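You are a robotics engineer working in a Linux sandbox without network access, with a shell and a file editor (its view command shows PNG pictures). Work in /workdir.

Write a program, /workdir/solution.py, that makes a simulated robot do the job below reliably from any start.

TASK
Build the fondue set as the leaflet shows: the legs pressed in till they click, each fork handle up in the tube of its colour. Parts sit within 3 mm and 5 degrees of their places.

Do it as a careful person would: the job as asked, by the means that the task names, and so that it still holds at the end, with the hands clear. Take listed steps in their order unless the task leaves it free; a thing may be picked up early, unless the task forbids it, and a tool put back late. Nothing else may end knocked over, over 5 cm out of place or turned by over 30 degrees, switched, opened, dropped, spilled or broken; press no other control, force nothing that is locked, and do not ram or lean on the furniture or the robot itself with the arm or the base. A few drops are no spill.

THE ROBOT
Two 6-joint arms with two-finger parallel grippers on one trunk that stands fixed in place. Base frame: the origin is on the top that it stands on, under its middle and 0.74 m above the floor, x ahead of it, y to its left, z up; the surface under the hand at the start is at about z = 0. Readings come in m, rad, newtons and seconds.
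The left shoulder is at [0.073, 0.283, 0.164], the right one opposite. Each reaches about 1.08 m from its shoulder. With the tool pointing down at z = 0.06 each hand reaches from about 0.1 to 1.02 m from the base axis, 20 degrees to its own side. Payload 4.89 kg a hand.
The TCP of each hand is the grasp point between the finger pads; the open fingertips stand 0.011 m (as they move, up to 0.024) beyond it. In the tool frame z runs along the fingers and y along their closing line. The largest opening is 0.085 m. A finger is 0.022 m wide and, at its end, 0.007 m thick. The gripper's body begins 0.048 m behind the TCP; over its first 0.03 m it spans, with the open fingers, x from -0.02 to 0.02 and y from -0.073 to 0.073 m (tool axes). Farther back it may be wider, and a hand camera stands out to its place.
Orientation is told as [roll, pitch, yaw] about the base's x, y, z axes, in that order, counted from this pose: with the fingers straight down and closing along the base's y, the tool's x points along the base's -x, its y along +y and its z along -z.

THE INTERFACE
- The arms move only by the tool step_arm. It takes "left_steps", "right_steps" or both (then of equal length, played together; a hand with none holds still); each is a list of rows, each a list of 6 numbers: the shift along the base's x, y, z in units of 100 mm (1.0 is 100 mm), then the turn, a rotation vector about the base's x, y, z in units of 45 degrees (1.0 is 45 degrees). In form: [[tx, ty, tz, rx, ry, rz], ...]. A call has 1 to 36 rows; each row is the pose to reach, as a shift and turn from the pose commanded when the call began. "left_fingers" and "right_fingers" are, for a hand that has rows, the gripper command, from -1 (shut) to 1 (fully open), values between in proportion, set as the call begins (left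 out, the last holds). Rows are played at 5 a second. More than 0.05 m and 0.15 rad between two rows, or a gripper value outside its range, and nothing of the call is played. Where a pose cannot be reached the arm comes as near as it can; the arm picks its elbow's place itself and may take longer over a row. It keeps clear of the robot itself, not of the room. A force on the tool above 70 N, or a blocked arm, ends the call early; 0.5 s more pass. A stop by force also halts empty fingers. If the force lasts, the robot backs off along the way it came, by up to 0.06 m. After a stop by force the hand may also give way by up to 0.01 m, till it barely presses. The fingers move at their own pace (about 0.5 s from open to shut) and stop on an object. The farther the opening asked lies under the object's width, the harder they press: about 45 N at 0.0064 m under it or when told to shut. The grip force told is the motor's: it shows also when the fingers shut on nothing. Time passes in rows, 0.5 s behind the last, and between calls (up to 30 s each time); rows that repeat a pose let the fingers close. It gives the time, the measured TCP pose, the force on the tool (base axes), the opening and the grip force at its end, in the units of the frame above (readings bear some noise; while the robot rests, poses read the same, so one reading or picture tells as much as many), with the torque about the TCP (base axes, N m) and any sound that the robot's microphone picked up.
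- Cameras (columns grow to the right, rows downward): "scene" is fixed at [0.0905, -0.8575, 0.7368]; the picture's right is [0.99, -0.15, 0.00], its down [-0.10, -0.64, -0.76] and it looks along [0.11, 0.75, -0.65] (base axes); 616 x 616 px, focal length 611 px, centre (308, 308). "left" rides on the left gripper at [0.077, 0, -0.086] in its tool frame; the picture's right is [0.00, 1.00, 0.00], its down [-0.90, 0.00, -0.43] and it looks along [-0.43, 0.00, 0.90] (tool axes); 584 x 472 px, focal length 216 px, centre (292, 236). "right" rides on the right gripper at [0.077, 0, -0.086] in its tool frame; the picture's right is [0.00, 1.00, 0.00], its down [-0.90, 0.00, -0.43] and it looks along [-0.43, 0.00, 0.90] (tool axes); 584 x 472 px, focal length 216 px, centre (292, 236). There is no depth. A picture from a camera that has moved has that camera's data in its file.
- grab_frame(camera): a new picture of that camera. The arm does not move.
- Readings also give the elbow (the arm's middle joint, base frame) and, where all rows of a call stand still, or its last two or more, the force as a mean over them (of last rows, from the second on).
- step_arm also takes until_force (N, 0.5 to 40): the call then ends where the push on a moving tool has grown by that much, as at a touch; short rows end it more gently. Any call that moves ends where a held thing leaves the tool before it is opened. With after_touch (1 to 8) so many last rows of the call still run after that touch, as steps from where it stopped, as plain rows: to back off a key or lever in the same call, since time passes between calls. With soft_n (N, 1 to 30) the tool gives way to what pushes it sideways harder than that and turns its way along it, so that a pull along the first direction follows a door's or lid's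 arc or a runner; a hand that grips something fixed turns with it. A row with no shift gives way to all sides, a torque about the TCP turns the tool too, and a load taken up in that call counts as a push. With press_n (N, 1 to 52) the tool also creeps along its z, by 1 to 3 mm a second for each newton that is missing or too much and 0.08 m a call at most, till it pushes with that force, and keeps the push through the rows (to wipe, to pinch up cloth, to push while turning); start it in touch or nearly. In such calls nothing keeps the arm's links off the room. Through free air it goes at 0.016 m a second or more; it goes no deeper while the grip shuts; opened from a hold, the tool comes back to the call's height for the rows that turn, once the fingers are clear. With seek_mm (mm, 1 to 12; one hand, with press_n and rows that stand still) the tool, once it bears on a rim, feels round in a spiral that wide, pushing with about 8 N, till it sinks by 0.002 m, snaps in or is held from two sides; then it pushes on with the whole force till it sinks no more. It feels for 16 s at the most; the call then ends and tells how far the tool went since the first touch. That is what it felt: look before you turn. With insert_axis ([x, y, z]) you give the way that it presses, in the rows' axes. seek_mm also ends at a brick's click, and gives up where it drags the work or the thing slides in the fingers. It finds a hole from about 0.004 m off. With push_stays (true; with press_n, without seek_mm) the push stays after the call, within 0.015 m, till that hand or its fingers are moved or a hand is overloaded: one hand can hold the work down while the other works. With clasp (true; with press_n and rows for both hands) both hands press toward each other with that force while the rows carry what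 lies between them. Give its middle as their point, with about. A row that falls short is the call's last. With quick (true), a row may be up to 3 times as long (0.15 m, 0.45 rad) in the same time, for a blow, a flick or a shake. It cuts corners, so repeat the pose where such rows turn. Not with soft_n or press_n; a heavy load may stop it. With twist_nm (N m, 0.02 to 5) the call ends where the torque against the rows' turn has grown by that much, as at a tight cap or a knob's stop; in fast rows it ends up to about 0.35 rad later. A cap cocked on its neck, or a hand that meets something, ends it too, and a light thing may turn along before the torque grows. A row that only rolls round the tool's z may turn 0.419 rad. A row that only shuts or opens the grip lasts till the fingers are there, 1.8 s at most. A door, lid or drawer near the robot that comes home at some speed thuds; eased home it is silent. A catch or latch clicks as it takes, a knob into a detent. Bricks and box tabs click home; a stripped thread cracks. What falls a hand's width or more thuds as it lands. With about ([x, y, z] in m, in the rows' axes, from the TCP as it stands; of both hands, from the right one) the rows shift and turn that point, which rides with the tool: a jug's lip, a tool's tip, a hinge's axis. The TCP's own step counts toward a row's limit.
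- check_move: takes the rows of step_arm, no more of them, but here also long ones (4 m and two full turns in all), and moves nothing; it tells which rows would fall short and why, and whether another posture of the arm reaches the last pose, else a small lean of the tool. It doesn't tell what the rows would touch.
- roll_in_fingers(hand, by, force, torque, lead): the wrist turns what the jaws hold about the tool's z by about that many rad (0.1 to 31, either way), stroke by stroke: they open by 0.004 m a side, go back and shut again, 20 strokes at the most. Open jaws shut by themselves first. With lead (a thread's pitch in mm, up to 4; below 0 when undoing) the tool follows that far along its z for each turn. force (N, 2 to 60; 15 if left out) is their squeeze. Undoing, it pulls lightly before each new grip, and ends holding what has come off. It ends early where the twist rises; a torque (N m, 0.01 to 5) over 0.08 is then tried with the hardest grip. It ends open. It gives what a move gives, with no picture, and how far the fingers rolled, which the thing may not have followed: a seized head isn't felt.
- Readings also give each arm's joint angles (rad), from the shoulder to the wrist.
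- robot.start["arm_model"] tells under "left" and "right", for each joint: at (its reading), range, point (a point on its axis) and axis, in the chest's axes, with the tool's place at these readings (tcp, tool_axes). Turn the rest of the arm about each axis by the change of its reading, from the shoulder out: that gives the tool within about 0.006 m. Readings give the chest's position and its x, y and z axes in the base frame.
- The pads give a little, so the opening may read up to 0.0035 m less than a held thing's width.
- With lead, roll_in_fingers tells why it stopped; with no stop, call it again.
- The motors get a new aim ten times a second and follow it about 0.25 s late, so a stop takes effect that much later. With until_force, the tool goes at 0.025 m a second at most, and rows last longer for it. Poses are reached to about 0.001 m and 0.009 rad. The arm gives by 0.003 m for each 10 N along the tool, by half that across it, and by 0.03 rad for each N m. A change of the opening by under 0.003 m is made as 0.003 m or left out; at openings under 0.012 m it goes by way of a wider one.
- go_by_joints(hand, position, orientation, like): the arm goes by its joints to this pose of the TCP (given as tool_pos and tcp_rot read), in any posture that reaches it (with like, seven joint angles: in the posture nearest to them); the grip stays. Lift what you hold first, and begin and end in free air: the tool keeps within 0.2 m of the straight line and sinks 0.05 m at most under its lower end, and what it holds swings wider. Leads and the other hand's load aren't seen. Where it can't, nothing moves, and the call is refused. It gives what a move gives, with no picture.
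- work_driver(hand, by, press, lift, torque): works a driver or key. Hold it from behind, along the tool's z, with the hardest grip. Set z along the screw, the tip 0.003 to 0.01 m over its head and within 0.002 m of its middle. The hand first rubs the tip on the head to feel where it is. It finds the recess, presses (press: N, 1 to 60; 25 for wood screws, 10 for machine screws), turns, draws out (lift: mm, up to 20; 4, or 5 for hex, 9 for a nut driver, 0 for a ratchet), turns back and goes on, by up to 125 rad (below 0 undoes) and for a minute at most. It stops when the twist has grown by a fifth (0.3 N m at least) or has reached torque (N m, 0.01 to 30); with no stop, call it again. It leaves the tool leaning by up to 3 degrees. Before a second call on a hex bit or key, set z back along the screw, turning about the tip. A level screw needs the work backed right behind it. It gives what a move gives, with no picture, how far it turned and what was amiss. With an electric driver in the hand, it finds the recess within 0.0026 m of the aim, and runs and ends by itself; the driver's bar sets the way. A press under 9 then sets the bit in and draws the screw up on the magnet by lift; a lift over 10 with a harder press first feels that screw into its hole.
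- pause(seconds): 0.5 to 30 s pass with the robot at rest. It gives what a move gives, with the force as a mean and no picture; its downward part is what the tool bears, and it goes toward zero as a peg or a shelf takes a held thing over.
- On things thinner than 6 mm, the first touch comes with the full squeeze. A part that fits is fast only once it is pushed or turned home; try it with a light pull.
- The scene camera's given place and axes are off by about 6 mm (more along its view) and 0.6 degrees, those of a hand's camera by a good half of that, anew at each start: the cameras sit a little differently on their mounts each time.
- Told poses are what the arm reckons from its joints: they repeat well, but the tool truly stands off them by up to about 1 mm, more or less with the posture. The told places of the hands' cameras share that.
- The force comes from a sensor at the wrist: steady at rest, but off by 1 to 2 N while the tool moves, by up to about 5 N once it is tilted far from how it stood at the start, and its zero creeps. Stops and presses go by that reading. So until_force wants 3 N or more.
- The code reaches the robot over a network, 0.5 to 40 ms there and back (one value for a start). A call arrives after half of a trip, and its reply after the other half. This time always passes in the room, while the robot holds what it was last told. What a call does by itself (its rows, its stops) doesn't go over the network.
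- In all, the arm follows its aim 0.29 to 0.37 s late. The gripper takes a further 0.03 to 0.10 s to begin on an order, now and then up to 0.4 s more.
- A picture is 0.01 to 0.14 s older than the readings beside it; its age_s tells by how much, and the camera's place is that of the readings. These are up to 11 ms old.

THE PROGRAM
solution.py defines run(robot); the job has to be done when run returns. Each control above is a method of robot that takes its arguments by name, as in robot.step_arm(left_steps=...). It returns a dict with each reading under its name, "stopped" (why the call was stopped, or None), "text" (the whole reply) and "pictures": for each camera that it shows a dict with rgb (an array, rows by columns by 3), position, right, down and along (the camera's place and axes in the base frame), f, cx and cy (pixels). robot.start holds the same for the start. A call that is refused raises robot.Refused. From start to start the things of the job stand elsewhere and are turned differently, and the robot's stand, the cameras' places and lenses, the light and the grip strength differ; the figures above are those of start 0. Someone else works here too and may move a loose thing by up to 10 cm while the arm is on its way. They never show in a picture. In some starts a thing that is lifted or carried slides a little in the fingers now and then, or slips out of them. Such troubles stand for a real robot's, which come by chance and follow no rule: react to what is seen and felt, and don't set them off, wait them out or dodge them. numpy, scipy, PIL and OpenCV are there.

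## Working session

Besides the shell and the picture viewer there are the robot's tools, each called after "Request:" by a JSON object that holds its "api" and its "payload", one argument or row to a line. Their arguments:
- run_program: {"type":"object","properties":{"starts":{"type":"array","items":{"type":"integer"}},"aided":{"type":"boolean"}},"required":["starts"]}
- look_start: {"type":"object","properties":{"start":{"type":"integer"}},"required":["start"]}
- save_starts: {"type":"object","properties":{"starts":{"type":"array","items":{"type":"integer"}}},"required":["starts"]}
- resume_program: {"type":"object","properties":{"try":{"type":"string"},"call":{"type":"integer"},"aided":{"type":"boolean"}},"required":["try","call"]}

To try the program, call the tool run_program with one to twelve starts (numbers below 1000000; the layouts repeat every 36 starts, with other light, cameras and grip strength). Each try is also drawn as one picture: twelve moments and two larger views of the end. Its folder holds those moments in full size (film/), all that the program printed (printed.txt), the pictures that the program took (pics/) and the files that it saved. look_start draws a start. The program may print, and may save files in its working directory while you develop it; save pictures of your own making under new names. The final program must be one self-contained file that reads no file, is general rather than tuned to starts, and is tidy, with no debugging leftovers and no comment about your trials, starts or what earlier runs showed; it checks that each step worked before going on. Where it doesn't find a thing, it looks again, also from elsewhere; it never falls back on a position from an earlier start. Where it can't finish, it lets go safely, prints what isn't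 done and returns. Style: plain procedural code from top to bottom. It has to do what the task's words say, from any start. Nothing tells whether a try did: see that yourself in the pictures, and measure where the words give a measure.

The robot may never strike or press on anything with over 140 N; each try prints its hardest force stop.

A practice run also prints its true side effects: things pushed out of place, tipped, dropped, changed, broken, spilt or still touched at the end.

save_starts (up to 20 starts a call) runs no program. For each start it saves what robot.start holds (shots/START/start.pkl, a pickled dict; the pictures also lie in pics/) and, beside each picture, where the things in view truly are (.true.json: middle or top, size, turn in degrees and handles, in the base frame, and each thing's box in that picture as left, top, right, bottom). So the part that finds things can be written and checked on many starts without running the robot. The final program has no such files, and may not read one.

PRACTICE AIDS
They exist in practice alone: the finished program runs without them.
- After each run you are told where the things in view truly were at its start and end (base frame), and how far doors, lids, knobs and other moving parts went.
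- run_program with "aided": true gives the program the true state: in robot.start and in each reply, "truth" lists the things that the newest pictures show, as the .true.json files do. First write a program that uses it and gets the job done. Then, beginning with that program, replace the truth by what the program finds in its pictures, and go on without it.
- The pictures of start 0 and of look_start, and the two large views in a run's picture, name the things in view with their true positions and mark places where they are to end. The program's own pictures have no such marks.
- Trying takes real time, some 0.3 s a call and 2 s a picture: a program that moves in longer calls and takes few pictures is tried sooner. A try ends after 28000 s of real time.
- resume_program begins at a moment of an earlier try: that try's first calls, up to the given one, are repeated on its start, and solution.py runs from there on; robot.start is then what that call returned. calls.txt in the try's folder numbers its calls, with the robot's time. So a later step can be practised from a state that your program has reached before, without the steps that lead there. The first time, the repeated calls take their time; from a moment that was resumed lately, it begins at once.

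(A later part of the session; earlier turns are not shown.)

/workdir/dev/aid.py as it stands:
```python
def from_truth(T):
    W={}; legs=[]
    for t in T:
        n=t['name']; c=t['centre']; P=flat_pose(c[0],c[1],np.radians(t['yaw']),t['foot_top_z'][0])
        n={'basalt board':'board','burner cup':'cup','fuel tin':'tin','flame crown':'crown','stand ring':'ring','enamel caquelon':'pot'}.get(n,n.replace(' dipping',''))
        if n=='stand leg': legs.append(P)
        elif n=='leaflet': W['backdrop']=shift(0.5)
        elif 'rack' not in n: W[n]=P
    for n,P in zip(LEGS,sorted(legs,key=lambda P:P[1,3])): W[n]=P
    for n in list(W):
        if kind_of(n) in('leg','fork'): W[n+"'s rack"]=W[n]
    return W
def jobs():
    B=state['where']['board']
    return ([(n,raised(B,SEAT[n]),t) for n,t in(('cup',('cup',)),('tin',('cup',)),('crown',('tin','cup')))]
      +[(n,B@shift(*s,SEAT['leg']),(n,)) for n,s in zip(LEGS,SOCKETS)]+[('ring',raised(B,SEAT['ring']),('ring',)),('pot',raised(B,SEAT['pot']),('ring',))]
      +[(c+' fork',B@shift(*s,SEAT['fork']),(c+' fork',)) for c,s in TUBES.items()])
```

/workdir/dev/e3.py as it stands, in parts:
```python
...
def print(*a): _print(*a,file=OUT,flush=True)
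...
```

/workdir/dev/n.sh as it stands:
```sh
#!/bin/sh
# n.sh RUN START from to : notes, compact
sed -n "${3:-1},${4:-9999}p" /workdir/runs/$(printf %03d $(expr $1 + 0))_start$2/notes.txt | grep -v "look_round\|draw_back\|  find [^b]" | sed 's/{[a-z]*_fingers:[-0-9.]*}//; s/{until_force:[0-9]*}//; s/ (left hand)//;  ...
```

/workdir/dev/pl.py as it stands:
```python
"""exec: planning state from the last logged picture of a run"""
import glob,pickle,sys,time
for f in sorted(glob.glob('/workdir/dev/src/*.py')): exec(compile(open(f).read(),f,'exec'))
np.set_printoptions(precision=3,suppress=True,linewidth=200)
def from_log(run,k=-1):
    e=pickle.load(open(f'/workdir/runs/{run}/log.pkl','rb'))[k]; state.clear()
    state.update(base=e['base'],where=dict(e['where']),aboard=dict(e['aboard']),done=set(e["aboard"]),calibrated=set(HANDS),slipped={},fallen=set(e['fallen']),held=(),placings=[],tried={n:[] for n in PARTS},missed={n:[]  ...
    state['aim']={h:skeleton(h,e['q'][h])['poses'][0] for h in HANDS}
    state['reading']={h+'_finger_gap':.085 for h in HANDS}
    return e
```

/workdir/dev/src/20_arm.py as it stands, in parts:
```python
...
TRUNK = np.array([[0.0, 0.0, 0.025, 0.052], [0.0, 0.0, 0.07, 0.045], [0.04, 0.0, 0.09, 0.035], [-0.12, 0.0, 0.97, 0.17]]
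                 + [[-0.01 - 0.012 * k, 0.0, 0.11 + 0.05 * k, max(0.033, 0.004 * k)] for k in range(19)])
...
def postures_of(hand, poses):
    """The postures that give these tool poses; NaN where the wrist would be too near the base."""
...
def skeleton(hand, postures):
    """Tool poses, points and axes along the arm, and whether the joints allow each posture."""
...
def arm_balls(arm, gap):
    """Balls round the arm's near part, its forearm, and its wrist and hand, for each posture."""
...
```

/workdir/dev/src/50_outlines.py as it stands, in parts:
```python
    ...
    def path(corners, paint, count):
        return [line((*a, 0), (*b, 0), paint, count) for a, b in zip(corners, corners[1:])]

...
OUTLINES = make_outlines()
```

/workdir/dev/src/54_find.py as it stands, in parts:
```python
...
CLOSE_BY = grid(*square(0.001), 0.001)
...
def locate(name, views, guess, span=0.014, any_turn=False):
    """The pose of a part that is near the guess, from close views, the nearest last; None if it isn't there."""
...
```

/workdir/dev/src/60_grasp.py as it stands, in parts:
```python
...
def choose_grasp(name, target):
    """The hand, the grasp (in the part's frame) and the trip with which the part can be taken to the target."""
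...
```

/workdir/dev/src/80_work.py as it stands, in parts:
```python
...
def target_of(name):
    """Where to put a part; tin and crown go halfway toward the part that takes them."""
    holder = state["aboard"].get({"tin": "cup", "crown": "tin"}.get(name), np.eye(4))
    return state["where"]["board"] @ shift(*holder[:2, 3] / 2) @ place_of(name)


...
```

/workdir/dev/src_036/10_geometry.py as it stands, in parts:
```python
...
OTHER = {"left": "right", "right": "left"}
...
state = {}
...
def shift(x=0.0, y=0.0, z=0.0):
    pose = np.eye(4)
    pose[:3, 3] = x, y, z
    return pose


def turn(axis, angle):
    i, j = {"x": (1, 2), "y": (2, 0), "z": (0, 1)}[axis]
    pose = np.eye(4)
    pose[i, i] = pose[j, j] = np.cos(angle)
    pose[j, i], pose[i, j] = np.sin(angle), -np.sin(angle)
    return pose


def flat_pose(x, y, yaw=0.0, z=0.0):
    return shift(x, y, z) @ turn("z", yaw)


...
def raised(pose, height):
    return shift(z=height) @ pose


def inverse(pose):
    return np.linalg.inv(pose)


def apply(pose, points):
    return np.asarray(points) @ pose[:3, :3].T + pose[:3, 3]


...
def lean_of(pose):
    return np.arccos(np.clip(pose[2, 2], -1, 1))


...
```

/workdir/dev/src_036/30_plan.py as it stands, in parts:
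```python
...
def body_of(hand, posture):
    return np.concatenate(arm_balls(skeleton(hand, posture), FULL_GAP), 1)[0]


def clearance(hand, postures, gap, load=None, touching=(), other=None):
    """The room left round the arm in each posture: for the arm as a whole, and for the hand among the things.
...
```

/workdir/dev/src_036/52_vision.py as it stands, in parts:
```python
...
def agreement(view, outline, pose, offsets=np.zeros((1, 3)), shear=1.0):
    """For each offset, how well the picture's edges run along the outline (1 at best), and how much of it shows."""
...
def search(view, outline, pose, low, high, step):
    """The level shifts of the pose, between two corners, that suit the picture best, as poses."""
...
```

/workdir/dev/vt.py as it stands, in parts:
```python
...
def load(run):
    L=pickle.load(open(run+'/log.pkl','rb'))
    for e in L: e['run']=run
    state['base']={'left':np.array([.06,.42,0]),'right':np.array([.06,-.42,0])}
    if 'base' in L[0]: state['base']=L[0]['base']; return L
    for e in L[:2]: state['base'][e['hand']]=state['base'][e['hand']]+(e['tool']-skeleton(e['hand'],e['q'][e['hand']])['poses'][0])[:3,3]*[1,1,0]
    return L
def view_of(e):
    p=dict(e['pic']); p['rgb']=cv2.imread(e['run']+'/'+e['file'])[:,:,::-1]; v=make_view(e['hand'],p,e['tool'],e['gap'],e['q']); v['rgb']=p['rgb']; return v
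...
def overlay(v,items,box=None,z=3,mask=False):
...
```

```bash
cd /workdir; grep -h "would meet" runs/*/notes.txt | sed 's/.*"\(left\|right\) hand/\1/' | cut -c1-150 | sed 's/row [0-9]*//g' | sort | uniq -c | sort -rn | head; grep -l "would meet" runs/*/notes.txt; cat > /tmp/a.py <<'E'
exec(open('/workdir/dev/pl.py').read())
for k in (33,35,25):
    e=from_log('040_start409',k)
    print(e['q'],e['base'])
    arm=skeleton('left',e['q']['left']); parts=arm_balls(arm,.07); whole=np.concatenate(parts,1)[0]
    oth=body_of('right',e['q']['right'])
    print({n:np.round(arm[n][0],3) for n in ('shoulder','elbow','forearm_end','wrist','side')})
    for nm,B in (('trunk',TRUNK),('other',oth)):
        D=np.linalg.norm(whole[:,None,:3]-B[None,:,:3],axis=-1)-whole[:,None,3]-B[None,:,3]
        for idx in np.argsort(D.min(1))[:4]:
            j=D[idx].argmin(); print(nm,idx,j,round(D[idx,j],3),whole[idx],B[j])
    print([p.shape[1] for p in parts])
E
OPENBLAS_NUM_THREADS=1 python3 /tmp/a.py
```

```text
     10 right out of reach, approached as far as the arm can:  (: the arm would meet the robot's body; short by 0.031 m and 0.07 rad)"]
      5 left out of reach, approached as far as the arm can:  (: the arm would meet the robot's body; short by 0.005 m and 0.0 rad)"]
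      4 left out of reach, approached as far as the arm can:  (: the arm would meet the robot's body; short by 0.004 m and 0.0 rad)"]
      3 right out of reach, approached as far as the arm can:  (: the arm would meet the robot's body; short by 0.025 m and 0.0 rad)"]
      2 right out of reach, approached as far as the arm can:  (: the arm would meet the robot's body; short by 0.008 m and 0.017 rad)"]
      2 right out of reach, approached as far as the arm can:  (: the arm would meet the robot's body; short by 0.005 m and 0.017 rad)"]
      2 left out of reach, approached as far as the arm can:  (: the arm would meet the robot's body; short by 0.006 m and 0.0 rad)"]
      1 right out of reach, approached as far as the arm can:  (: the arm would meet the robot's body; short by 0.029 m and 0.0 rad)"]
      1 right out of reach, approached as far as the arm can:  (: the arm would meet the robot's body; short by 0.013 m and 0.0 rad)"]
      1 right out of reach, approached as far as the arm can:  (: the arm would meet the robot's body; short by 0.009 m and 0.0 rad)"]
runs/006_start2/notes.txt
runs/009_start40/notes.txt
runs/010_start38/notes.txt
runs/017_start38/notes.txt
runs/017_start40/notes.txt
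runs/017_start41/notes.txt
runs/023_start74/notes.txt
runs/023_start75/notes.txt
runs/024_start47/notes.txt
runs/026_start110/notes.txt
runs/026_start85/notes.txt
runs/031_start110/notes.txt
runs/031_start254/notes.txt
runs/036_start11/notes.txt
runs/040_start409/notes.txt
{'left': array([ 1.245,  0.78 ,  0.047, -0.003,  1.571, -2.156]), 'right': array([ 2.094,  0.22 ,  0.5  , -0.001,  1.57 ,  1.5  ])} {'left': array([0.06, 0.42, 0.  ]), 'right': array([ 0.06, -0.42,  0.  ])}
{'shoulder': array([0.06 , 0.42 , 0.164]), 'elbow': array([0.163, 0.117, 0.443]), 'forearm_end': array([ 0.278, -0.225,  0.289]), 'wrist': array([ 0.183, -0.362,  0.289]), 'side': array([-0.947, -0.32 ,  0.   ])}
trunk 21 10 0.021 [0.011 0.065 0.443 0.064] [-0.082  0.     0.41   0.033]
trunk 20 10 0.054 [0.032 0.072 0.443 0.052] [-0.082  0.     0.41   0.033]
trunk 19 10 0.061 [0.022 0.103 0.415 0.052] [-0.082  0.     0.41   0.033]
trunk 22 10 0.072 [0.062 0.082 0.443 0.064] [-0.082  0.     0.41   0.033]
other 65 2 0.027 [ 0.17  -0.411  0.113  0.021] [ 0.06  -0.42   0.102  0.063]
other 59 0 0.028 [ 0.167 -0.398  0.036  0.005] [ 0.06  -0.42   0.014  0.078]
other 46 4 0.03 [ 0.183 -0.362  0.199  0.044] [ 0.06  -0.42   0.179  0.063]
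other 60 0 0.031 [ 0.167 -0.398  0.049  0.005] [ 0.06  -0.42   0.014  0.078]
[21, 13, 32]
{'left': array([ 1.245,  0.782,  0.048,  0.001,  1.572, -0.849]), 'right': array([ 2.094,  0.22 ,  0.5  , -0.001,  1.57 ,  1.5  ])} {'left': array([0.06, 0.42, 0.  ]), 'right': array([ 0.06, -0.42,  0.  ])}
{'shoulder': array([0.06 , 0.42 , 0.164]), 'elbow': array([0.163, 0.116, 0.443]), 'forearm_end': array([ 0.278, -0.226,  0.29 ]), 'wrist': array([ 0.183, -0.364,  0.29 ]), 'side': array([-0.948, -0.32 ,  0.   ])}
trunk 21 10 0.021 [0.011 0.065 0.443 0.064] [-0.082  0.     0.41   0.033]
trunk 20 10 0.054 [0.032 0.072 0.443 0.052] [-0.082  0.     0.41   0.033]
trunk 19 10 0.061 [0.022 0.102 0.415 0.052] [-0.082  0.     0.41   0.033]
trunk 22 10 0.071 [0.062 0.082 0.443 0.064] [-0.082  0.     0.41   0.033]
other 46 4 0.03 [ 0.183 -0.364  0.2    0.044] [ 0.06  -0.42   0.179  0.063]
other 52 0 0.031 [ 0.146 -0.35   0.037  0.005] [ 0.06  -0.42   0.014  0.078]
other 58 2 0.031 [ 0.139 -0.338  0.114  0.021] [ 0.06  -0.42   0.102  0.063]
other 48 3 0.032 [ 0.183 -0.363  0.158  0.042] [ 0.06  -0.42   0.141  0.063]
[21, 13, 32]
{'left': array([ 1.229,  0.679,  0.025, -0.138,  1.412, -0.856]), 'right': array([ 1.831,  0.219,  0.5  , -0.002,  1.569, -0.027])} {'left': array([0.06, 0.42, 0.  ]), 'right': array([ 0.06, -0.42,  0.  ])}
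{'shoulder': array([0.06 , 0.42 , 0.164]), 'elbow': array([0.151, 0.164, 0.49 ]), 'forearm_end': array([ 0.254, -0.126,  0.248]), 'wrist': array([ 0.161, -0.265,  0.261]), 'side': array([-0.942, -0.335,  0.   ])}
trunk 21 11 0.051 [0.    0.11  0.49  0.064] [-0.094  0.     0.46   0.033]
trunk 20 11 0.082 [0.021 0.117 0.49  0.052] [-0.094  0.     0.46   0.033]
trunk 19 10 0.093 [0.012 0.143 0.458 0.052] [-0.082  0.     0.41   0.033]
trunk 22 11 0.098 [0.051 0.128 0.49  0.064] [-0.094  0.     0.46   0.033]
other 52 0 0.046 [ 0.098 -0.297  0.015  0.005] [ 0.06  -0.42   0.014  0.078]
other 53 0 0.049 [ 0.1   -0.295  0.028  0.005] [ 0.06  -0.42   0.014  0.078]
other 59 0 0.051 [ 0.165 -0.336  0.015  0.005] [ 0.06  -0.42   0.014  0.078]
other 48 3 0.053 [ 0.148 -0.289  0.132  0.042] [ 0.06  -0.42   0.141  0.063]
[21, 13, 32]
```

View /workdir/runs/040_start409/film.png

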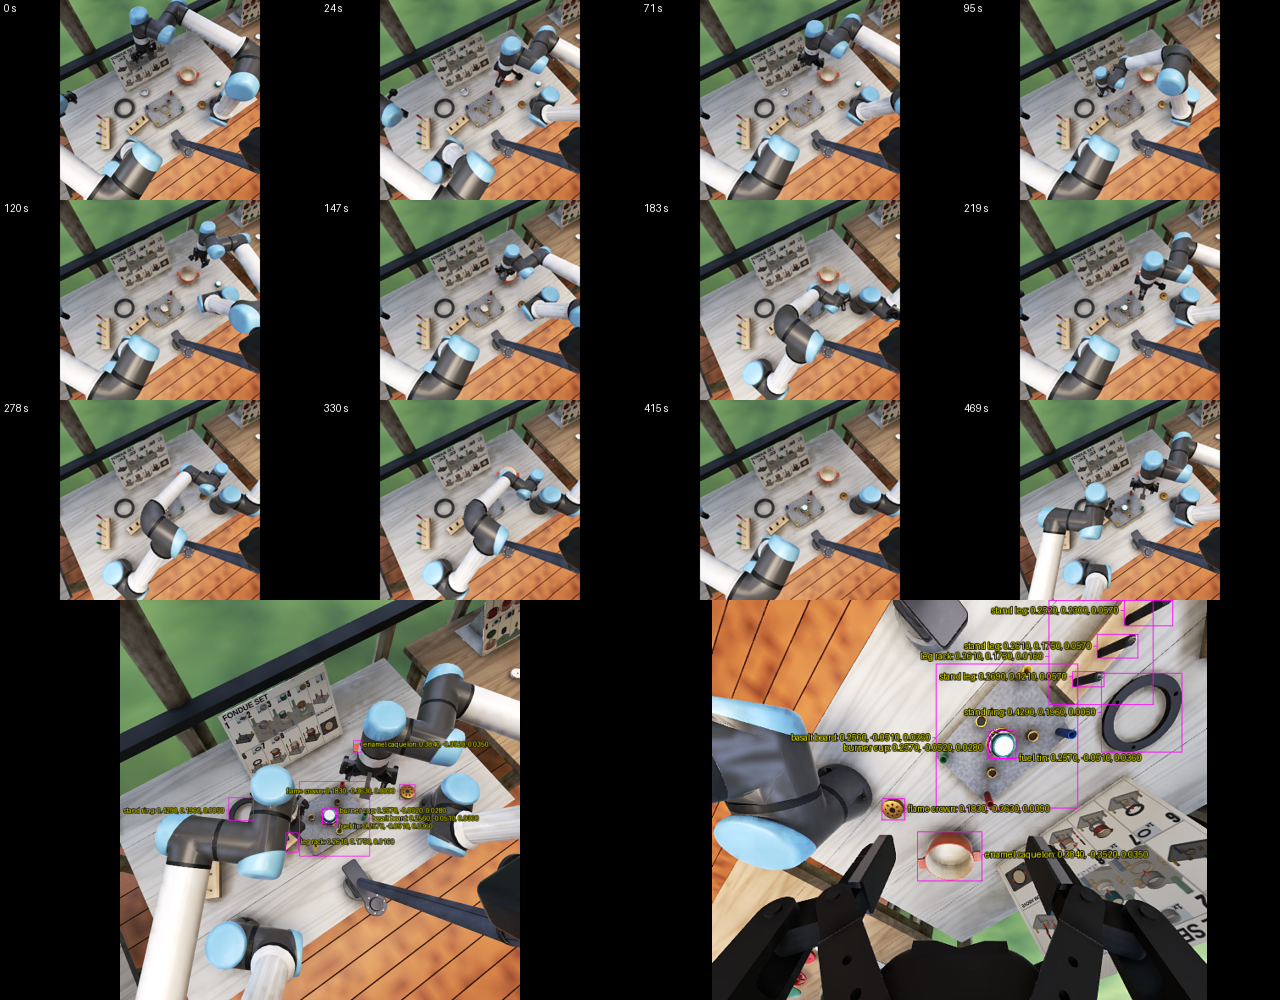

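```bash
cd /workdir; cat > /tmp/a.py <<'E'
exec(open('/workdir/dev/pl.py').read())
import re,os,collections
def gaps(e,h):
    arm=skeleton(h,e['q'][h]); parts=arm_balls(arm,e['gap']); whole=np.concatenate(parts,1)[0]
    oth=body_of(OTHER[h],e['q'][OTHER[h]]); out={}
    for nm,A,B,off in (('trunk',whole,TRUNK,0),('other',whole,oth,0),('near',parts[2][0],parts[0][0],34),('mid',parts[2][0][13:],parts[1][0],47)):
        D=np.linalg.norm(A[:,None,:3]-B[None,:,:3],axis=-1)-A[:,None,3]-B[None,:,3]
        i,j=np.unravel_index(D.argmin(),D.shape); out[nm]=(round(float(D[i,j]),3),int(i+off),int(j))
    return out
ok=collections.defaultdict(list)
for run in sorted(glob.glob('/workdir/runs/0[1-4]*')):
    if not os.path.exists(run+'/log.pkl'): continue
    try: L=pickle.load(open(run+'/log.pkl','rb'))
    except Exception: continue
    if 'base' not in L[0]: continue
    state['base']=L[0]['base']
    short={int(re.search(r'#(\d+)',l).group(1)):l for l in open(run+'/notes.txt') if 'would meet' in l}
    seen=set()
    for e in L:
        g=gaps(e,e['hand'])
        if e['call']-1 in short:
            s=str(g)
            if s not in seen: print(run[-14:],e['hand'],np.round(e['q'][e['hand']],2),g)
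            seen.add(s)
        else:
            for k,v in g.items():
                if v[0]<.04: ok[k,v[1],v[2]].append(v[0])
for k in sorted(ok): print(k,len(ok[k]),min(ok[k]),end=' ; ')
E
OPENBLAS_NUM_THREADS=1 python3 /tmp/a.py
```

```text
ns/017_start40 left [0.22 0.14 0.12 0.   1.57 2.83] {'trunk': (0.169, 9, 5), 'other': (0.538, 21, 64), 'near': (0.039, 65, 9), 'mid': (0.125, 48, 12)}
ns/017_start41 left [-0.41  0.13  0.1   0.    1.57  2.48] {'trunk': (0.083, 21, 10), 'other': (0.28, 21, 59), 'near': (0.022, 65, 9), 'mid': (0.125, 48, 12)}
ns/024_start47 left [ 1.35  0.7   0.09  0.    1.57 -1.01] {'trunk': (0.057, 21, 12), 'other': (0.024, 48, 4), 'near': (0.274, 39, 20), 'mid': (0.096, 50, 12)}
ns/024_start47 left [ 1.35  0.7   0.09 -0.    1.57  0.04] {'trunk': (0.058, 21, 12), 'other': (0.025, 48, 4), 'near': (0.274, 39, 20), 'mid': (0.122, 51, 12)}
ns/036_start11 left [-0.41  0.22  0.03  0.36  0.88  1.03] {'trunk': (0.195, 9, 2), 'other': (0.318, 21, 21), 'near': (0.024, 39, 12), 'mid': (0.173, 48, 12)}
s/040_start409 left [ 1.24  0.78  0.05 -0.    1.57 -2.16] {'trunk': (0.021, 21, 10), 'other': (0.027, 65, 2), 'near': (0.273, 39, 20), 'mid': (0.125, 48, 12)}
s/040_start409 left [ 1.25  0.78  0.05  0.    1.57 -0.85] {'trunk': (0.021, 21, 10), 'other': (0.03, 46, 4), 'near': (0.273, 39, 20), 'mid': (0.096, 51, 12)}
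s/040_start409 left [ 1.24  0.78  0.05  0.    1.57 -2.16] {'trunk': (0.021, 21, 10), 'other': (0.028, 65, 2), 'near': (0.273, 39, 20), 'mid': (0.125, 48, 12)}
s/040_start409 left [ 1.24  0.78  0.05  0.    1.57 -0.86] {'trunk': (0.021, 21, 10), 'other': (0.031, 52, 0), 'near': (0.273, 39, 20), 'mid': (0.097, 51, 12)}
s/040_start409 left [ 1.24  0.78  0.05 -0.    1.57 -2.16] {'trunk': (0.022, 21, 10), 'other': (0.028, 65, 2), 'near': (0.273, 39, 20), 'mid': (0.125, 48, 12)}
('mid', 48, 12) 12 0.031 ; ('mid', 50, 12) 12 0.027 ; ('mid', 51, 12) 12 0.03 ; ('near', 39, 8) 3 0.034 ; ('near', 39, 11) 2 0.025 ; ('near', 39, 12) 58 0.023 ; ('near', 50, 4) 1 0.038 ; ('near', 50, 5) 22 0.023 ; ('near', 50, 6) 4 0.036 ; ('near', 50, 7) 12 0.02 ; ('near', 50, 8) 6 0.031 ; ('near', 51, 5) 21 0.014 ; ('near', 51, 6) 8 0.018 ; ('near', 51, 8) 3 0.037 ; ('near', 51, 9) 4 0.037 ; ('near', 54, 6) 4 0.032 ; ('near', 57, 6) 1 0.022 ; ('near', 57, 7) 3 0.029 ; ('near', 57, 8) 6 0.032 ; ('near', 57, 9) 2 0.029 ; ('near', 58, 6) 5 0.028 ; ('near', 58, 7) 7 0.033 ; ('near', 59, 7) 3 0.03 ; ('near', 59, 9) 2 0.028 ; ('near', 64, 6) 1 0.025 ; ('near', 64, 7) 5 0.03 ; ('near', 64, 8) 1 0.037 ; ('near', 64, 9) 1 0.036 ; ('near', 65, 6) 1 0.034 ; ('near', 65, 9) 5 0.033 ; ('other', 44, 4) 2 0.034 ; ('other', 46, 4) 10 0.03 ; ('other', 48, 4) 6 0.027 ; ('other', 50, 4) 2 0.034 ; ('other', 51, 4) 2 0.034 ; ('other', 52, 0) 3 0.024 ; ('other', 52, 2) 1 0.038 ; ('other', 57, 3) 1 0.038 ; ('other', 58, 4) 6 0.022 ; ('other', 59, 4) 4 0.027 ; ('other', 64, 4) 10 0.022 ; ('other', 65, 3) 10 0.032 ; ('other', 65, 4) 7 0.024 ; ('trunk', 21, 8) 10 0.024 ; ('trunk', 21, 9) 36 0.017 ; ('trunk', 21, 10) 49 0.011 ; ('trunk', 21, 11) 93 0.016 ; ('trunk', 22, 10) 2 0.014 ; ('trunk', 22, 11) 9 0.03 ; ('trunk', 23, 11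) 1 0.038 ; ('trunk', 30, 10) 3 0.032 ; ('trunk', 39, 5) 5 0.032 ; ('trunk', 39, 6) 2 0.012 ; ('trunk', 39, 7) 5 0.014 ; ('trunk', 39, 8) 2 0.038 ; ('trunk', 39, 9) 12 0.018 ; ('trunk', 39, 10) 8 0.027 ; ('trunk', 39, 11) 2 0.023 ; ('trunk', 47, 2) 16 0.019 ; ('trunk', 48, 2) 13 0.021 ; ('trunk', 50, 2) 4 0.008 ; ('trunk', 50, 7) 5 0.023 ; ('trunk', 51, 8) 1 0.028 ; ('trunk', 51, 9) 6 0.025 ; ('trunk', 52, 2) 4 0.032 ; ('trunk', 52, 5) 1 0.017 ; ('trunk', 54, 0) 2 0.025 ; ('trunk', 54, 2) 3 0.011 ; ('trunk', 57, 6) 1 0.038 ; ('trunk', 58, 2) 6 0.026 ; ('trunk', 58, 7) 2 0.029 ; ('trunk', 58, 8) 2 0.026 ; ('trunk', 59, 2) 1 0.038 ; ('trunk', 61, 2) 2 0.022 ; ('trunk', 64, 5) 1 0.017 ; ('trunk', 64, 6) 2 0.012 ; ('trunk', 64, 7) 1 0.032 ; ('trunk', 64, 8) 1 0.035 ; ('trunk', 65, 2) 12 0.029 ; ('trunk', 65, 7) 2 0.033 ; 
```

```bash
cd /workdir; cat dev/ed.py; cat > /tmp/a.py <<'E'
exec(open('/workdir/dev/pl.py').read())
e=from_log('040_start409',32)
state['aim']['left']=skeleton('left',np.array([0.5,0.3,.36,0,np.pi/2,0]))['poses'][0]
for k in range(8):
    c=choose_grasp('crown',target_of('crown'))
    if not c: print(None); break
    h,g,t=c; pick=state['where']['crown']@g; q=postures_of(h,pick)
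    print(h,np.round(q[0],2),'tilt',round(np.degrees(np.pi-lean_of(pick))),clearance(h,q,.07,None,('crown',)))
    state['tried']['crown'].append((h,raised(pick,.08)))
E
OPENBLAS_NUM_THREADS=1 python3 /tmp/a.py; W=200 sh dev/n.sh 40 406 338 440
```

```text
def sub(f,a,b,n=1):
    f='/workdir/dev/src/'+f if '/' not in f else f
    s=open(f).read(); assert s.count(a)>=1,(f,a); open(f,'w').write(s.replace(a,b) if n==0 else s.replace(a,b,n))
def func(f,name,new):
    import re
    f='/workdir/dev/src/'+f if '/' not in f else f
    s=open(f).read(); a=s.index('def '+name+'('); m=re.search(r'\n\n\n|\n\n\Z|\n\Z',s[a:]); 
    s=s[:a]+new.strip('\n')+s[a+m.start():] if new.strip() else s[:a]+s[a+m.end():]
    open(f,'w').write(s)
def within(f,name,a,b):
    f='/workdir/dev/src/'+f if '/' not in f else f
    s=open(f).read(); i=s.index('def '+name+'('); j=(s+'\n\n\n').index('\n\n\n',i); assert a in s[i:j],(name,a); open(f,'w').write(s[:i]+s[i:j].replace(a,b)+s[j:])
left [ 1.25  0.78  0.02 -0.    1.57 -1.11] tilt 0 (array([0.008], dtype=float32), array([0.007], dtype=float32))
left [ 1.25  0.78  0.02 -0.    1.57 -2.16] tilt 0 (array([0.005], dtype=float32), array([0.007], dtype=float32))
left [ 1.25  0.78  0.02 -0.    1.57 -0.85] tilt 0 (array([0.007], dtype=float32), array([0.007], dtype=float32))
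left [ 1.25  0.78  0.02 -0.    1.57 -2.16] tilt 0 (array([0.005], dtype=float32), array([0.007], dtype=float32))
left [ 1.25  0.78  0.02 -0.    1.57 -0.85] tilt 0 (array([0.007], dtype=float32), array([0.007], dtype=float32))
left [ 1.25  0.78  0.02 -0.    1.57 -2.16] tilt 0 (array([0.005], dtype=float32), array([0.007], dtype=float32))
left [ 1.25  0.78  0.02 -0.    1.57 -0.85] tilt 0 (array([0.007], dtype=float32), array([0.007], dtype=float32))
left [ 1.25  0.78  0.02 -0.    1.57 -2.16] tilt 0 (array([0.005], dtype=float32), array([0.007], dtype=float32))
lower [yellow fork left <429.2 -55.9 190.6 y147.5 l179.9>] -> True  
put [yellow fork left <0.6 0.0 174.6 y-135.0 l179.9>] -> True  
#244 let_go:1603 l t=472.8 p=[0.4287 -0.0559 0.1903] F=[-0.2 -0.8 0.6] g=0.0424  
#245 rise:501 l t=474.6 p=[0.4289 -0.0558 0.2609] F=[0.0 -0.2 -0.2] g=0.0424  
board v74 True score 0.33 share 0.27 ERR -0.2 -0.2 -0.3 yaw 0.4
locate yellow fork v74 score 0.55 <428.8 -56.0 16.0 y-107.6 l0.2> ERR -0.0 0.6 -0.5
check_place [yellow fork v74] -> True  
<<< install  -> True  (1.4s)
#247 attempt:1859 l t=479.9 p=[0.1885 0.4959 0.2497] F=[0.3 -0.6 -0.7] g=0.0424  
>>> install [green fork left <0.0 0.0 172.1 y-150.0 l156.0> None]
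locate green fork v75 score 0.66 <188.0 510.4 8.2 y-0.1 l2.9> ERR 3.3 3.6 -0.4
#249 grip:1644 l t=481.0 p=[0.1876 0.51 0.2402] F=[0.1 -0.5 -1.1] g=0.0424  
#250 grip:1645 l t=484.6 p=[0.1871 0.5098 0.1807] F=[-0.2 -0.5 -0.9] g=0.0424  
locate green fork v76 score 0.59 <187.8 510.6 8.2 y-0.1 l2.7> ERR 3.4 3.9 -0.4
#252 grip:1655 l t=486.5 p=[0.1871 0.5098 0.1808] F=[-0.3 -0.5 -0.4] g=0.0127  
#254 grip:1670 l t=488.6 p=[0.1929 0.5138 0.1805] F=[-0.5 -0.4 -1.7] g=0.0127  
grip [green fork left <0.0 0.0 172.1 y-150.0 l156.0> v75] -> <-71.1 0.0 157.2 y-147.1 l153.4>  
#255 lift_out:1680 l t=490.9 p=[0.1929 0.5134 0.2105] F=[0.1 -0.8 -1.7] g=0.0127  
#256 lift_out:1684 l t=492.4 p=[0.1932 0.5141 0.2508] F=[-0.2 -0.5 -1.8] g=0.0127  
lift_out [green fork left] -> True  
#258 carry:1703 l t=495.6 p=[0.4626 0.4031 0.3685] F=[0.4 -0.3 -0.9] g=0.0127  
#259 carry:1703 l t=498.5 p=[0.4986 0.1424 0.2783] F=[0.3 0.2 -0.4] g=0.0127  
held_pose green fork v79 score 0.26 -> 0.26  <492.3 144.4 105.9 y-47.6 l0.1> ERR 4.1 -1.6 -0.6 tilt 2
board v79 True score 0.38 share 0.33 ERR -0.3 -0.4 -0.3 yaw 0.4
#261 put:1743 l t=500.8 p=[0.4985 0.1419 0.2485] F=[0.6 0.4 -1.0] g=0.0127  
held_pose green fork v80 score 0.22 -> 0.22  <492.0 143.9 76.1 y-47.6 l0.1> ERR 4.0 -1.0 -0.4 tilt 2
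board v80 True score 0.36 share 0.32 ERR -0.1 -0.5 -0.3 yaw 0.4
#263 put:1743 l t=502.2 p=[0.4994 0.1414 0.2487] F=[0.2 0.2 -1.0] g=0.0127  
#264 lower:1711 l t=503.8 p=[0.4994 0.1414 0.2434] F=[0.0 0.5 0.3] g=0.0127  ['stopped in row 5
#265 lower:1713 l t=521.2 p=[0.4996 0.1422 0.2428] F=[0.2 -0.7 4.5] g=0.0127 {press_n:8 seek_mm:4} ['the left tool went since the first touch: [0.0 0.0008 -0.0006]']
#266 rise:501 l t=522.1 p=[0.4998 0.1422 0.2428] F=[0.5 0.4 2.1] g=0.0127  
#267 lower:1715 l t=523.3 p=[0.4997 0.1422 0.2428] F=[0.7 0.2 0.0] g=0.0127  ['stopped in row 3
lower [green fork left <498.9 141.8 188.4 y162.5 l153.4>] -> False  
#268 rise:501 l t=524.8 p=[0.4995 0.1424 0.278] F=[0.1 0.1 -1.0] g=0.0127  
#269 carry:1703 l t=526.0 p=[0.4986 0.1426 0.2779] F=[0.3 0.3 -0.9] g=0.0127  
held_pose green fork v81 score 0.19 -> 0.19  <491.2 145.7 105.5 y-47.3 l0.4> ERR 4.6 -0.9 -1.0 tilt 3
board v81 True score 0.38 share 0.33 ERR -0.2 0.1 -0.3 yaw 0.4
#271 put:1743 l t=528.5 p=[0.494 0.1443 0.2487] F=[0.7 0.0 -0.4] g=0.0127  
held_pose green fork v82 score 0.25 -> 0.25  <487.9 147.0 76.3 y-47.3 l0.3> ERR 4.6 -1.3 -1.2 tilt 2
board v82 True score 0.28 share 0.28 ERR 0.1 -0.0 -0.3 yaw 0.4
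#273 put:1743 l t=529.9 p=[0.494 0.1443 0.2487] F=[0.5 0.0 -1.0] g=0.0127  
#274 lower:1711 l t=536.8 p=[0.4945 0.1434 0.1878] F=[0.2 0.1 0.4] g=0.0127  ['stopped in row 32
lower [green fork left <494.3 143.7 188.4 y162.4 l153.4>] -> True  
put [green fork left <-71.1 0.0 157.2 y-147.1 l153.4>] -> True  
#275 let_go:1603 l t=538.5 p=[0.4946 0.1434 0.1878] F=[0.3 0.3 -0.8] g=0.0424  
#276 rise:501 l t=540.2 p=[0.4942 0.1433 0.258] F=[0.2 0.4 -1.3] g=0.0424  
board v83 True score 0.38 share 0.31 ERR -0.0 -0.4 -0.3 yaw 0.4
locate green fork v83 score 0.44 <492.4 143.8 16.0 y-107.6 l3.8> ERR 43.3 60.9 85.3 tilt 90
check_place [green fork v83] -> False  
<<< install  -> False  (1.8s)
#278 attempt:1859 l t=544.3 p=[0.4926 0.1437 0.2598] F=[-0.3 -0.4 -0.1] g=0.0424  
>>> install [green fork left <0.0 0.0 174.2 y-165.0 l180.0> None]
board v84 True score 0.33 share 0.33 ERR 0.1 -0.4 -0.3 yaw 0.4
locate green fork v84 None
check_place [green fork v84] -> False  
locate green fork v84 None
grip [green fork left <0.0 0.0 174.2 y-165.0 l180.0> v84] -> None  
<<< install  -> False  
>>> survey [[red fork green fork blue fork yellow fork]]
find board [0.4145 <392.1 65.6 0.0 y-107.6 l0.0>]
find blue fork [0.7333 <240.0 496.0 8.0 y0.0 l0.0>]
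find_things [[v85 v86 v87 v88 v89 v90]] -> [green fork]  
fallen green fork [[0.2912 <369.8 179.1 192.0 y157.5 l133.9>] [0.2798 <412.5 -138.4 200.5 y-112.7 l135.1>] [0.2771 <361.3 195.0 178.5 y157.5 l127.8>]] ERR -8.9 77.2 104.9 tilt 90 (22.3s)
inspected green fork [0.1708 <347.6 174.0 174.4 y155.7 l125.0>] ERR -21.1 75.1 98.3 tilt 90
inspected green fork [0.01368 <518.3 49.9 -1.4 y-112.0 l48.9>] ERR 42.0 -95.3 36.4 tilt 90
inspected green fork [0.1738 <390.6 188.9 213.4 y157.7 l141.8>] ERR 0.2 82.5 117.7 tilt 90
find board [0.4125 <392.1 65.6 0.0 y-107.6 l0.0>]
find blue fork [0.7128 <240.0 496.0 8.0 y0.0 l0.0>]
find_things [[v85 v86 v87 v88 v89 v90 v100 v101 v102 v103 v104 v105]] -> [green fork]  
fallen green fork [[0.2366 <390.2 133.4 26.6 y133.1 l91.9>] [0.2253 <386.6 157.5 36.5 y129.9 l94.7>] [0.1935 <403.0 122.1 30.3 y132.0 l93.6>]] ERR 12.5 -16.1 0.6 tilt 90 (50.0s)
inspected green fork [0.229 <392.7 137.7 22.3 y-39.5 l89.8>] ERR 12.9 -13.8 -0.3 tilt 90
```

```bash
cd /workdir; cat > /tmp/a.py <<'E'
import glob,re,collections,numpy as np
S=collections.defaultdict(list)
for f in sorted(glob.glob('/workdir/runs/0[234]*/notes.txt')):
    if int(f.split('/')[-2][:3])<23: continue
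    tilt=None; n=0
    for i,l in enumerate(open(f),1):
        m=re.match(r'>>> install \[(\w+ fork|\w+ leg).* l([\d.]+)>',l)
        if l.startswith('>>> install'): tilt=(m.group(1).split()[1],round(180-float(m.group(2)))) if m else None; n=0
        m=re.match(r'\s*locate \w+ (fork|leg) v\d+ score ([\d.]+) <\S+ \S+ (\S+) y\S+ l(\S+)> ERR (\S+) (\S+) \S+ tilt (\d+)',l)
        if m and tilt and abs(float(m.group(3))-8)<2 and float(m.group(4))<10:
            n+=1
            if n==2:
                e=np.hypot(float(m.group(5)),float(m.group(6))); S[tilt].append((e,float(m.group(4)),int(m.group(7))))
                if e>2.2: print(f.split('/')[-2],i,tilt,l.strip())
for k in sorted(S):
    a=np.array(S[k]); print(k,len(a),'err pct',np.percentile(a[:,0],[50,90,100]).round(1),'true tilts',collections.Counter(a[:,2].astype(int).tolist()))
E
python3 /tmp/a.py; sed -n '/^def fit/,/^def [a-z]/p' dev/src/52_vision.py; grep -n "fork\|handle" dev/src/50_outlines.py
```

```text
040_start406 351 ('fork', 24) locate green fork v76 score 0.59 <187.8 510.6 8.2 y-0.1 l2.7> ERR 3.4 3.9 -0.4 tilt 0
040_start412 134 ('leg', 0) locate first leg v31 score 0.90 <203.0 108.0 8.0 y0.0 l0.0> ERR 2.0 -1.0 0.0 tilt 0
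('fork', 0) 186 err pct [0.8 1.4 2. ] true tilts Counter({0: 179, 2: 4, 1: 2, 3: 1})
('fork', 12) 42 err pct [0.8 1.1 1.5] true tilts Counter({0: 37, 2: 5})
('fork', 24) 9 err pct [0.6 2.2 5.2] true tilts Counter({0: 9})
('fork', 36) 2 err pct [0.6 0.9 0.9] true tilts Counter({0: 2})
('leg', 0) 156 err pct [0.9 1.6 2.2] true tilts Counter({0: 156})
('leg', 12) 17 err pct [0.9 1.4 2. ] true tilts Counter({0: 17})
('leg', 24) 9 err pct [0.7 1.  1.1] true tilts Counter({0: 9})
def fit(views, outline, pose, slack, pivot=None, reaches=(4, 3, 2, 1.5, 1.5), mount_slack=0.0):
    """Moves the pose till the outline lies on the pictures' edges.

    slack is the likely size of the shifts and turns along the pivot's axes. With mount_slack the camera's
    seat on the hand is corrected too.
    """
    pivot, hand = pose if pivot is None else pivot, views[0]["hand"]
    slack, change = np.concatenate([slack, mount_slack * np.array([1, 1, 1, 3, 3, 3])]), np.zeros(12)
    start, mount = inverse(pivot) @ pose, state["mount"][hand]
    for reach in reaches:
        rows, errors, strengths = [], [], []
        for view in views:
            points, normals, error, strength, _ = edge_errors(view, outline, pose, reach)
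            frame = inverse(pivot) @ camera_of(view)
            local, levers = normals @ frame[:3, :3].T, apply(frame, points) - change[:3]
            rows.append(np.hstack([local, np.cross(levers, local), -normals, -np.cross(points, normals)]))
            errors.append(error)
            strengths.append(strength)
        rows, strengths = np.concatenate(rows), np.concatenate(strengths)
        rows, wanted, step = rows * slack, np.concatenate(errors) + rows @ change, change / np.maximum(slack, 1e-12)
        for width in (reach / 2, reach / 3, reach / 4):
            weights = strengths / (1 + ((wanted - rows @ step) / width) ** 2) / 0.6 ** 2
            step = np.linalg.solve(rows.T * weights @ rows + np.eye(12), rows.T * weights @ wanted)
        change = step * slack
        pose, state["mount"][hand] = pivot @ small_pose(change[:6]) @ start, mount @ small_pose(change[6:])
    return pose


def search(view, outline, pose, low, high, step):
83:    handles = half_turned(np.concatenate([line(a, b, "orange", 6) for a, b in zip(corners, corners[1:])]))
85:            "round pot": rim, "pot": rim + [handles]}
98:def fork_outlines(colour):
99:    name = colour + " fork"
100:    handle = [sides(0.0056, 0.125, 0.185, colour, 9), circle(0.006, 0.1838, colour, 20, facing=-1)]
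101:    handle_ends = [circle(0.006, 0.1838, "any", 40, facing=-1), circle(0.0055, 0.115, "any", 20, facing=1)]
102:    fork = handle + handle_ends + [sides(0.0061, 0.115, 0.185, "any", 5), sides(0.0017, 0.056, 0.112, "any", 4)]
103:    return {name: fork, colour + " handle": handle, name + " bar": [sides(0.0056, 0.115, 0.185, colour, 10)],
104:            "racked " + name: fork + [circle(0.0034, RACK_TOP - RACK_FLOOR, "dark", 24, facing=1)],
105:            "held " + name: handle_ends + [sides(0.0059, 0.118, 0.15, colour, 6), sides(0.0017, 0.03, 0.112, "any", 5)],
108:            "fork hole": [circle(0.0034, RACK_TOP - RACK_FLOOR, "dark", 16)]}
126:    groups += [fork_outlines(colour) for colour in TUBES]
```

```bash
cd /workdir; cat > /tmp/a.py <<'E'
exec(open('/workdir/dev/vt.py').read())
L=load('/workdir/runs/040_start406'); T=[]
for k in (75,76):
    e=L[k]; state.update(mount=e['mount'],where=e['where'],aboard=e['aboard'],fallen=set(),held=()); v=view_of(e)
    t=[t for t in e['truth'] if 'green' in t['name']][0]; P=flat_pose(*t['centre'][:2],0,.008); print(t['centre'],t['tilt'],t['yaw'])
    G=e['where']['green fork']; Q=locate('green fork',[v],L[75]['where']['green fork'],any_turn=True)
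    o='racked green fork'
    print(G[:3,3]*1000,[round(float(agreement(v,OUTLINES[o],p,CLOSE_BY)[0].max()),2) for p in (P,Q)])
    for p in (None,P,Q):
        im=overlay(v,[(OUTLINES[o],p)] if p is not None else [],z=4)
        c=apply(inverse(v['told']),apply(P,[0,0,.09])); c=(c[:2]/c[2]*v['focal']+v['centre'])*4
        T.append(cv2.getRectSubPix(im,(220,560),(float(c[0]),float(c[1]))))
cv2.imwrite('/tmp/f.jpg',np.hstack(T))
E
OPENBLAS_NUM_THREADS=1 python3 /tmp/a.py
```

```text
[0.181, 0.504, 0.101] 0 -93.0
[188. 496.   8.] [0.67, 0.66]
[0.181, 0.504, 0.101] 0 -93.0
[188.01 510.38   8.24] [0.66, 0.65]
```

View /tmp/f.jpg

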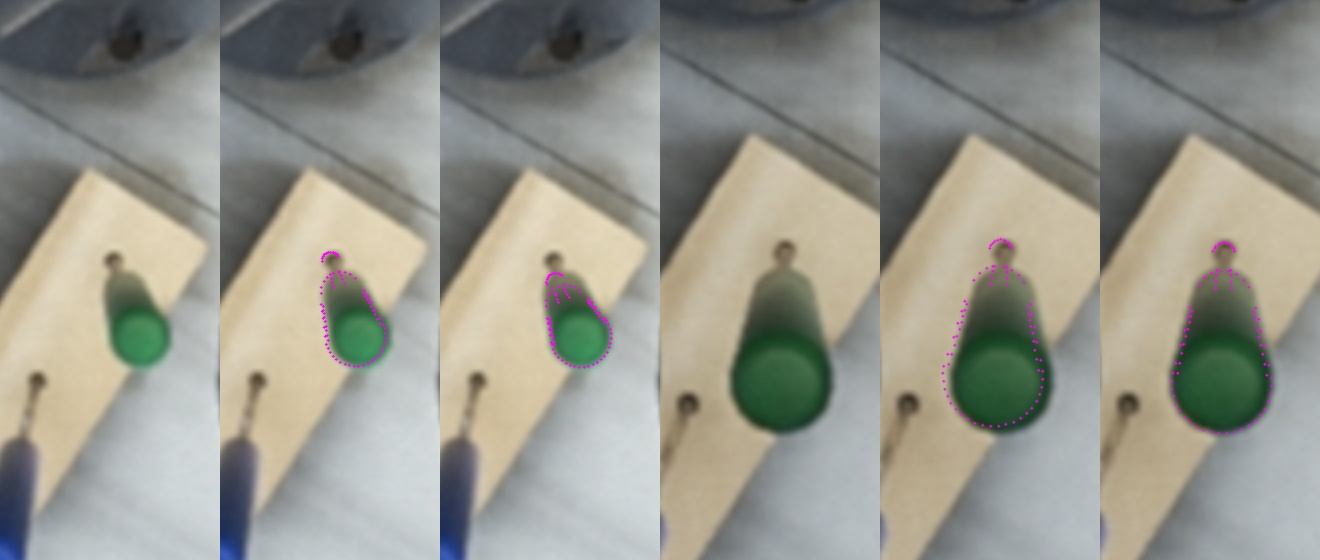

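```bash
cd /workdir; cp -r dev/src dev/src_040; cat dev/src/52_vision.py | sed -n '/^def hull_of\|^def masked\|^def part_shape\|^def project\|^def agreement\|^def search\|^def make_view/,/^$/p'; sed -n '/^def fork_outlines/,/^$/p' dev/src/50_outlines.py | tail -5; grep -n "fallen green\|inspected green" runs/040_start406/notes.txt | cut -c1-230
```

```text
def masked(view, shapes):
    """The view without what lies behind these convex shapes, each given by its corners."""
    limits, to_camera = np.full_like(view["sight"], np.inf), inverse(camera_of(view))
    for points in sorted((apply(to_camera, corners) for corners in shapes), key=lambda points: -points[:, 2].mean()):
        if points[:, 2].min() > 0.005:
            pixels = points[:, :2] / points[:, 2:] * view["focal"] + view["centre"]
            cv2.fillConvexPoly(limits, cv2.convexHull(np.round(pixels).astype(np.int32)), points[:, 2].mean())
    return dict(view, sight=np.minimum(view["sight"], limits))

def part_shape(name, pose):
    radius, height = SIZE[kind_of(name)]
    levels = [(0.003, 0.0), (radius, 0.115)] if name in FORKS else [(radius, 0.0)]
    circles = [circle(r + 0.0008, z, "any", 24) for r, z in levels + [(radius, height)]]
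    return apply(pose, np.concatenate(circles)[:, :3])

def make_view(hand, picture, tool, gap, postures):
    pose, rgb = shift(*picture["position"]), balanced(picture["rgb"])
    pose[:3, :3] = Rotation.from_matrix(np.transpose([picture["right"], picture["down"], picture["along"]])).as_matrix()
    view = {"hand": hand, "told": pose, "focal": float(picture["f"]), "maps": paint_maps(rgb), "spots": {},
            "centre": np.float32([picture["cx"], picture["cy"]]) - 0.5, "colours": np.moveaxis(rgb, 2, 0).copy(),
            "sight": np.zeros(rgb.shape[:2], np.float32)}
    smooth = [cv2.GaussianBlur(layer, (0, 0), 0.8) for layer in view["maps"]]
    slopes = np.array([[cv2.Sobel(layer, -1, k, 1 - k) / 8 for layer in smooth] for k in (1, 0)]).reshape(2, -1)
    view["slopes"] = slopes / np.sqrt((slopes ** 2).sum(0) + 0.025 ** 2)
    view["sight"][3:385, 3:-3] = np.inf
    return masked(view, robot_shapes(hand, tool, gap, postures))

def project(view, outline, pose, offsets=np.zeros((1, 3)), shear=1.0):
    """Where the outline lies in the picture, with the part at the pose plus each offset (times each piece's shear).

def agreement(view, outline, pose, offsets=np.zeros((1, 3)), shear=1.0):
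    """For each offset, how well the picture's edges run along the outline (1 at best), and how much of it shows."""
    paints = outline[:, 13].astype(np.int32)
    _, normals, _, numbers, shown = project(view, outline, pose, offsets, shear)
    slopes = view["slopes"].take(numbers + paints * view["sight"].size, axis=1)
    along = -(slopes * normals[:2]).sum(0) / np.sqrt((normals[:2] ** 2).sum(0) + 1e-12)
    values = np.where(paints == 0, 2 * along ** 2 - (slopes ** 2).sum(0), along * abs(along))
    full = np.where(outline[:, 8] < 0, 0, np.where(outline[:, 9:12].any(1), 0.5, 1)).sum()
    return (values * shown).sum(1) / np.maximum(shown.sum(1), 0.5 * full), np.minimum(shown.sum(1) / full, 1)

def search(view, outline, pose, low, high, step):
    """The level shifts of the pose, between two corners, that suit the picture best, as poses."""
    offsets = grid(low, high, step)
    outline = outline if lying(pose) else outline[outline[:, 8] >= 0]
    mixed = outline[np.random.default_rng(0).permutation(len(outline))]
    for count, keep in ((12, len(offsets) // 6 + 1000), (36, 1000), (len(mixed), 300)):
        chunks = np.array_split(offsets, len(offsets) // 2000 + 1)
        scores = [agreement(view, mixed[:count], pose, chunk)[0] for chunk in chunks]
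        offsets = offsets[np.argsort(-np.concatenate(scores))[:keep]]
    found = []
    while len(offsets) and len(found) < 5:
        found.append(shift(*offsets[0]) @ pose)
        offsets = offsets[np.linalg.norm(offsets - offsets[0], axis=1) > 0.02]
    return found

            "held " + name: handle_ends + [sides(0.0059, 0.118, 0.15, colour, 6), sides(0.0017, 0.03, 0.112, "any", 5)],
            "lying " + name: [sides(0.0059, 0.117, 0.185, colour, 10), ends(0.005, 0.112, 0.1845, colour, 16),
                              sides(0.0017, 0.015, 0.11, "any", 8)],
            "fork hole": [circle(0.0034, RACK_TOP - RACK_FLOOR, "dark", 16)]}

410:  fallen green fork [[0.2912 <369.8 179.1 192.0 y157.5 l133.9>] [0.2798 <412.5 -138.4 200.5 y-112.7 l135.1>] [0.2771 <361.3 195.0 178.5 y157.5 l127.8>]] ERR -8.9 77.2 104.9 tilt 90 (22.3s)
414:  inspected green fork [0.1708 <347.6 174.0 174.4 y155.7 l125.0>] ERR -21.1 75.1 98.3 tilt 90
419:  inspected green fork [0.01368 <518.3 49.9 -1.4 y-112.0 l48.9>] ERR 42.0 -95.3 36.4 tilt 90
424:  inspected green fork [0.1738 <390.6 188.9 213.4 y157.7 l141.8>] ERR 0.2 82.5 117.7 tilt 90
436:  fallen green fork [[0.2366 <390.2 133.4 26.6 y133.1 l91.9>] [0.2253 <386.6 157.5 36.5 y129.9 l94.7>] [0.1935 <403.0 122.1 30.3 y132.0 l93.6>]] ERR 12.5 -16.1 0.6 tilt 90 (50.0s)
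440:  inspected green fork [0.229 <392.7 137.7 22.3 y-39.5 l89.8>] ERR 12.9 -13.8 -0.3 tilt 90
444:  inspected green fork [0.351 <382.8 154.6 32.0 y129.5 l93.5>] ERR 1.2 1.7 3.4 tilt 90
456:  fallen green fork [[0.2118 <571.1 286.8 -5.9 y-108.5 l64.4>] [0.149 <499.8 37.2 18.1 y90.1 l65.8>] [0.1484 <338.9 219.7 110.8 y164.7 l105.0>]] ERR 87.9 129.7 11.1 tilt 90 (85.4s)
468:  fallen green fork [[0.1896 <526.4 35.2 40.1 y108.4 l76.5>] [0.1864 <349.6 241.3 23.5 y-36.6 l75.9>] [0.1821 <395.1 276.0 142.1 y126.0 l114.1>]] ERR 56.7 37.1 38.7 tilt 90 (138.4s)
884:  fallen green fork [[0.2806 <343.5 135.8 163.0 y179.6 l122.4>] [0.2338 <541.9 151.2 8.4 y179.7 l34.0>] [0.2152 <344.9 233.6 30.3 y-39.6 l79.5>]] ERR -21.5 56.2 90.4 tilt 90 (22.6s)
888:  inspected green fork [0.167 <340.5 140.2 165.5 y179.5 l122.1>] ERR -24.2 58.9 93.4 tilt 90
892:  inspected green fork [0.08283 <541.6 151.7 15.5 y179.6 l35.4>] ERR 45.8 59.1 67.9 tilt 90
902:  fallen green fork [[0.1867 <498.9 35.0 18.1 y89.9 l67.0>] [0.1674 <558.9 -80.5 35.9 y-64.8 l96.7>] [0.1596 <550.6 295.5 133.5 y71.9 l113.7>]] ERR 51.5 36.0 31.2 tilt 90 (45.6s)
912:  fallen green fork [[0.1544 <497.6 35.7 18.6 y90.0 l66.7>] [0.1542 <522.0 37.1 40.1 y118.5 l74.0>] [0.1462 <376.8 244.6 163.6 y134.3 l121.4>]] ERR 51.5 36.6 32.2 tilt 90 (85.8s)
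922:  fallen green fork [[0.1885 <392.8 268.1 149.3 y126.2 l117.0>] [0.1843 <527.7 33.5 45.2 y108.2 l79.5>] [0.1546 <371.0 265.7 20.6 y-56.6 l75.0>]] ERR 2.1 120.4 84.3 tilt 90 (141.6s)
```

```bash
cd /workdir; cat > /tmp/a.py <<'E'
exec(open('/workdir/dev/vt.py').read())
L=load('/workdir/runs/040_start406'); T=[]
P=flat_pose(.3828-.001,.1546-.002,np.radians(-50.5),.023)@turn('y',np.pi/2)
c0=np.array([.443,.084,.023])
P=flat_pose(*c0[:2],np.radians(133),.023)@turn('y',np.pi/2)@shift(z=-.0925)
print(P[:3,3])
for k in list(range(85,91))+list(range(100,112)):
    e=L[k]; state.update(mount=e['mount'],where=e['where'],aboard=e['aboard'],fallen=set(),held=()); v=view_of(e)
    c=apply(inverse(v['told']),c0); 
    if c[2]<.02: continue
    w=int(.26*v['focal']/c[2]); c=(c[:2]/c[2]*v['focal']+v['centre'])
    if not (0<c[0]<584 and 0<c[1]<400): continue
    im=cv2.resize(cv2.getRectSubPix(np.ascontiguousarray(v['rgb'][:,:,::-1]),(w,w),(float(c[0]),float(c[1]))),(260,260),interpolation=cv2.INTER_CUBIC)
    cv2.putText(im,str(k),(2,14),0,.5,(255,0,255),1); T.append(im)
while len(T)%5: T.append(T[0]*0)
cv2.imwrite('/tmp/f.jpg',np.vstack([np.hstack(T[i:i+5]) for i in range(0,len(T),5)]))
E
OPENBLAS_NUM_THREADS=1 python3 /tmp/a.py
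```

```text
[0.51 0.02 0.02]
```

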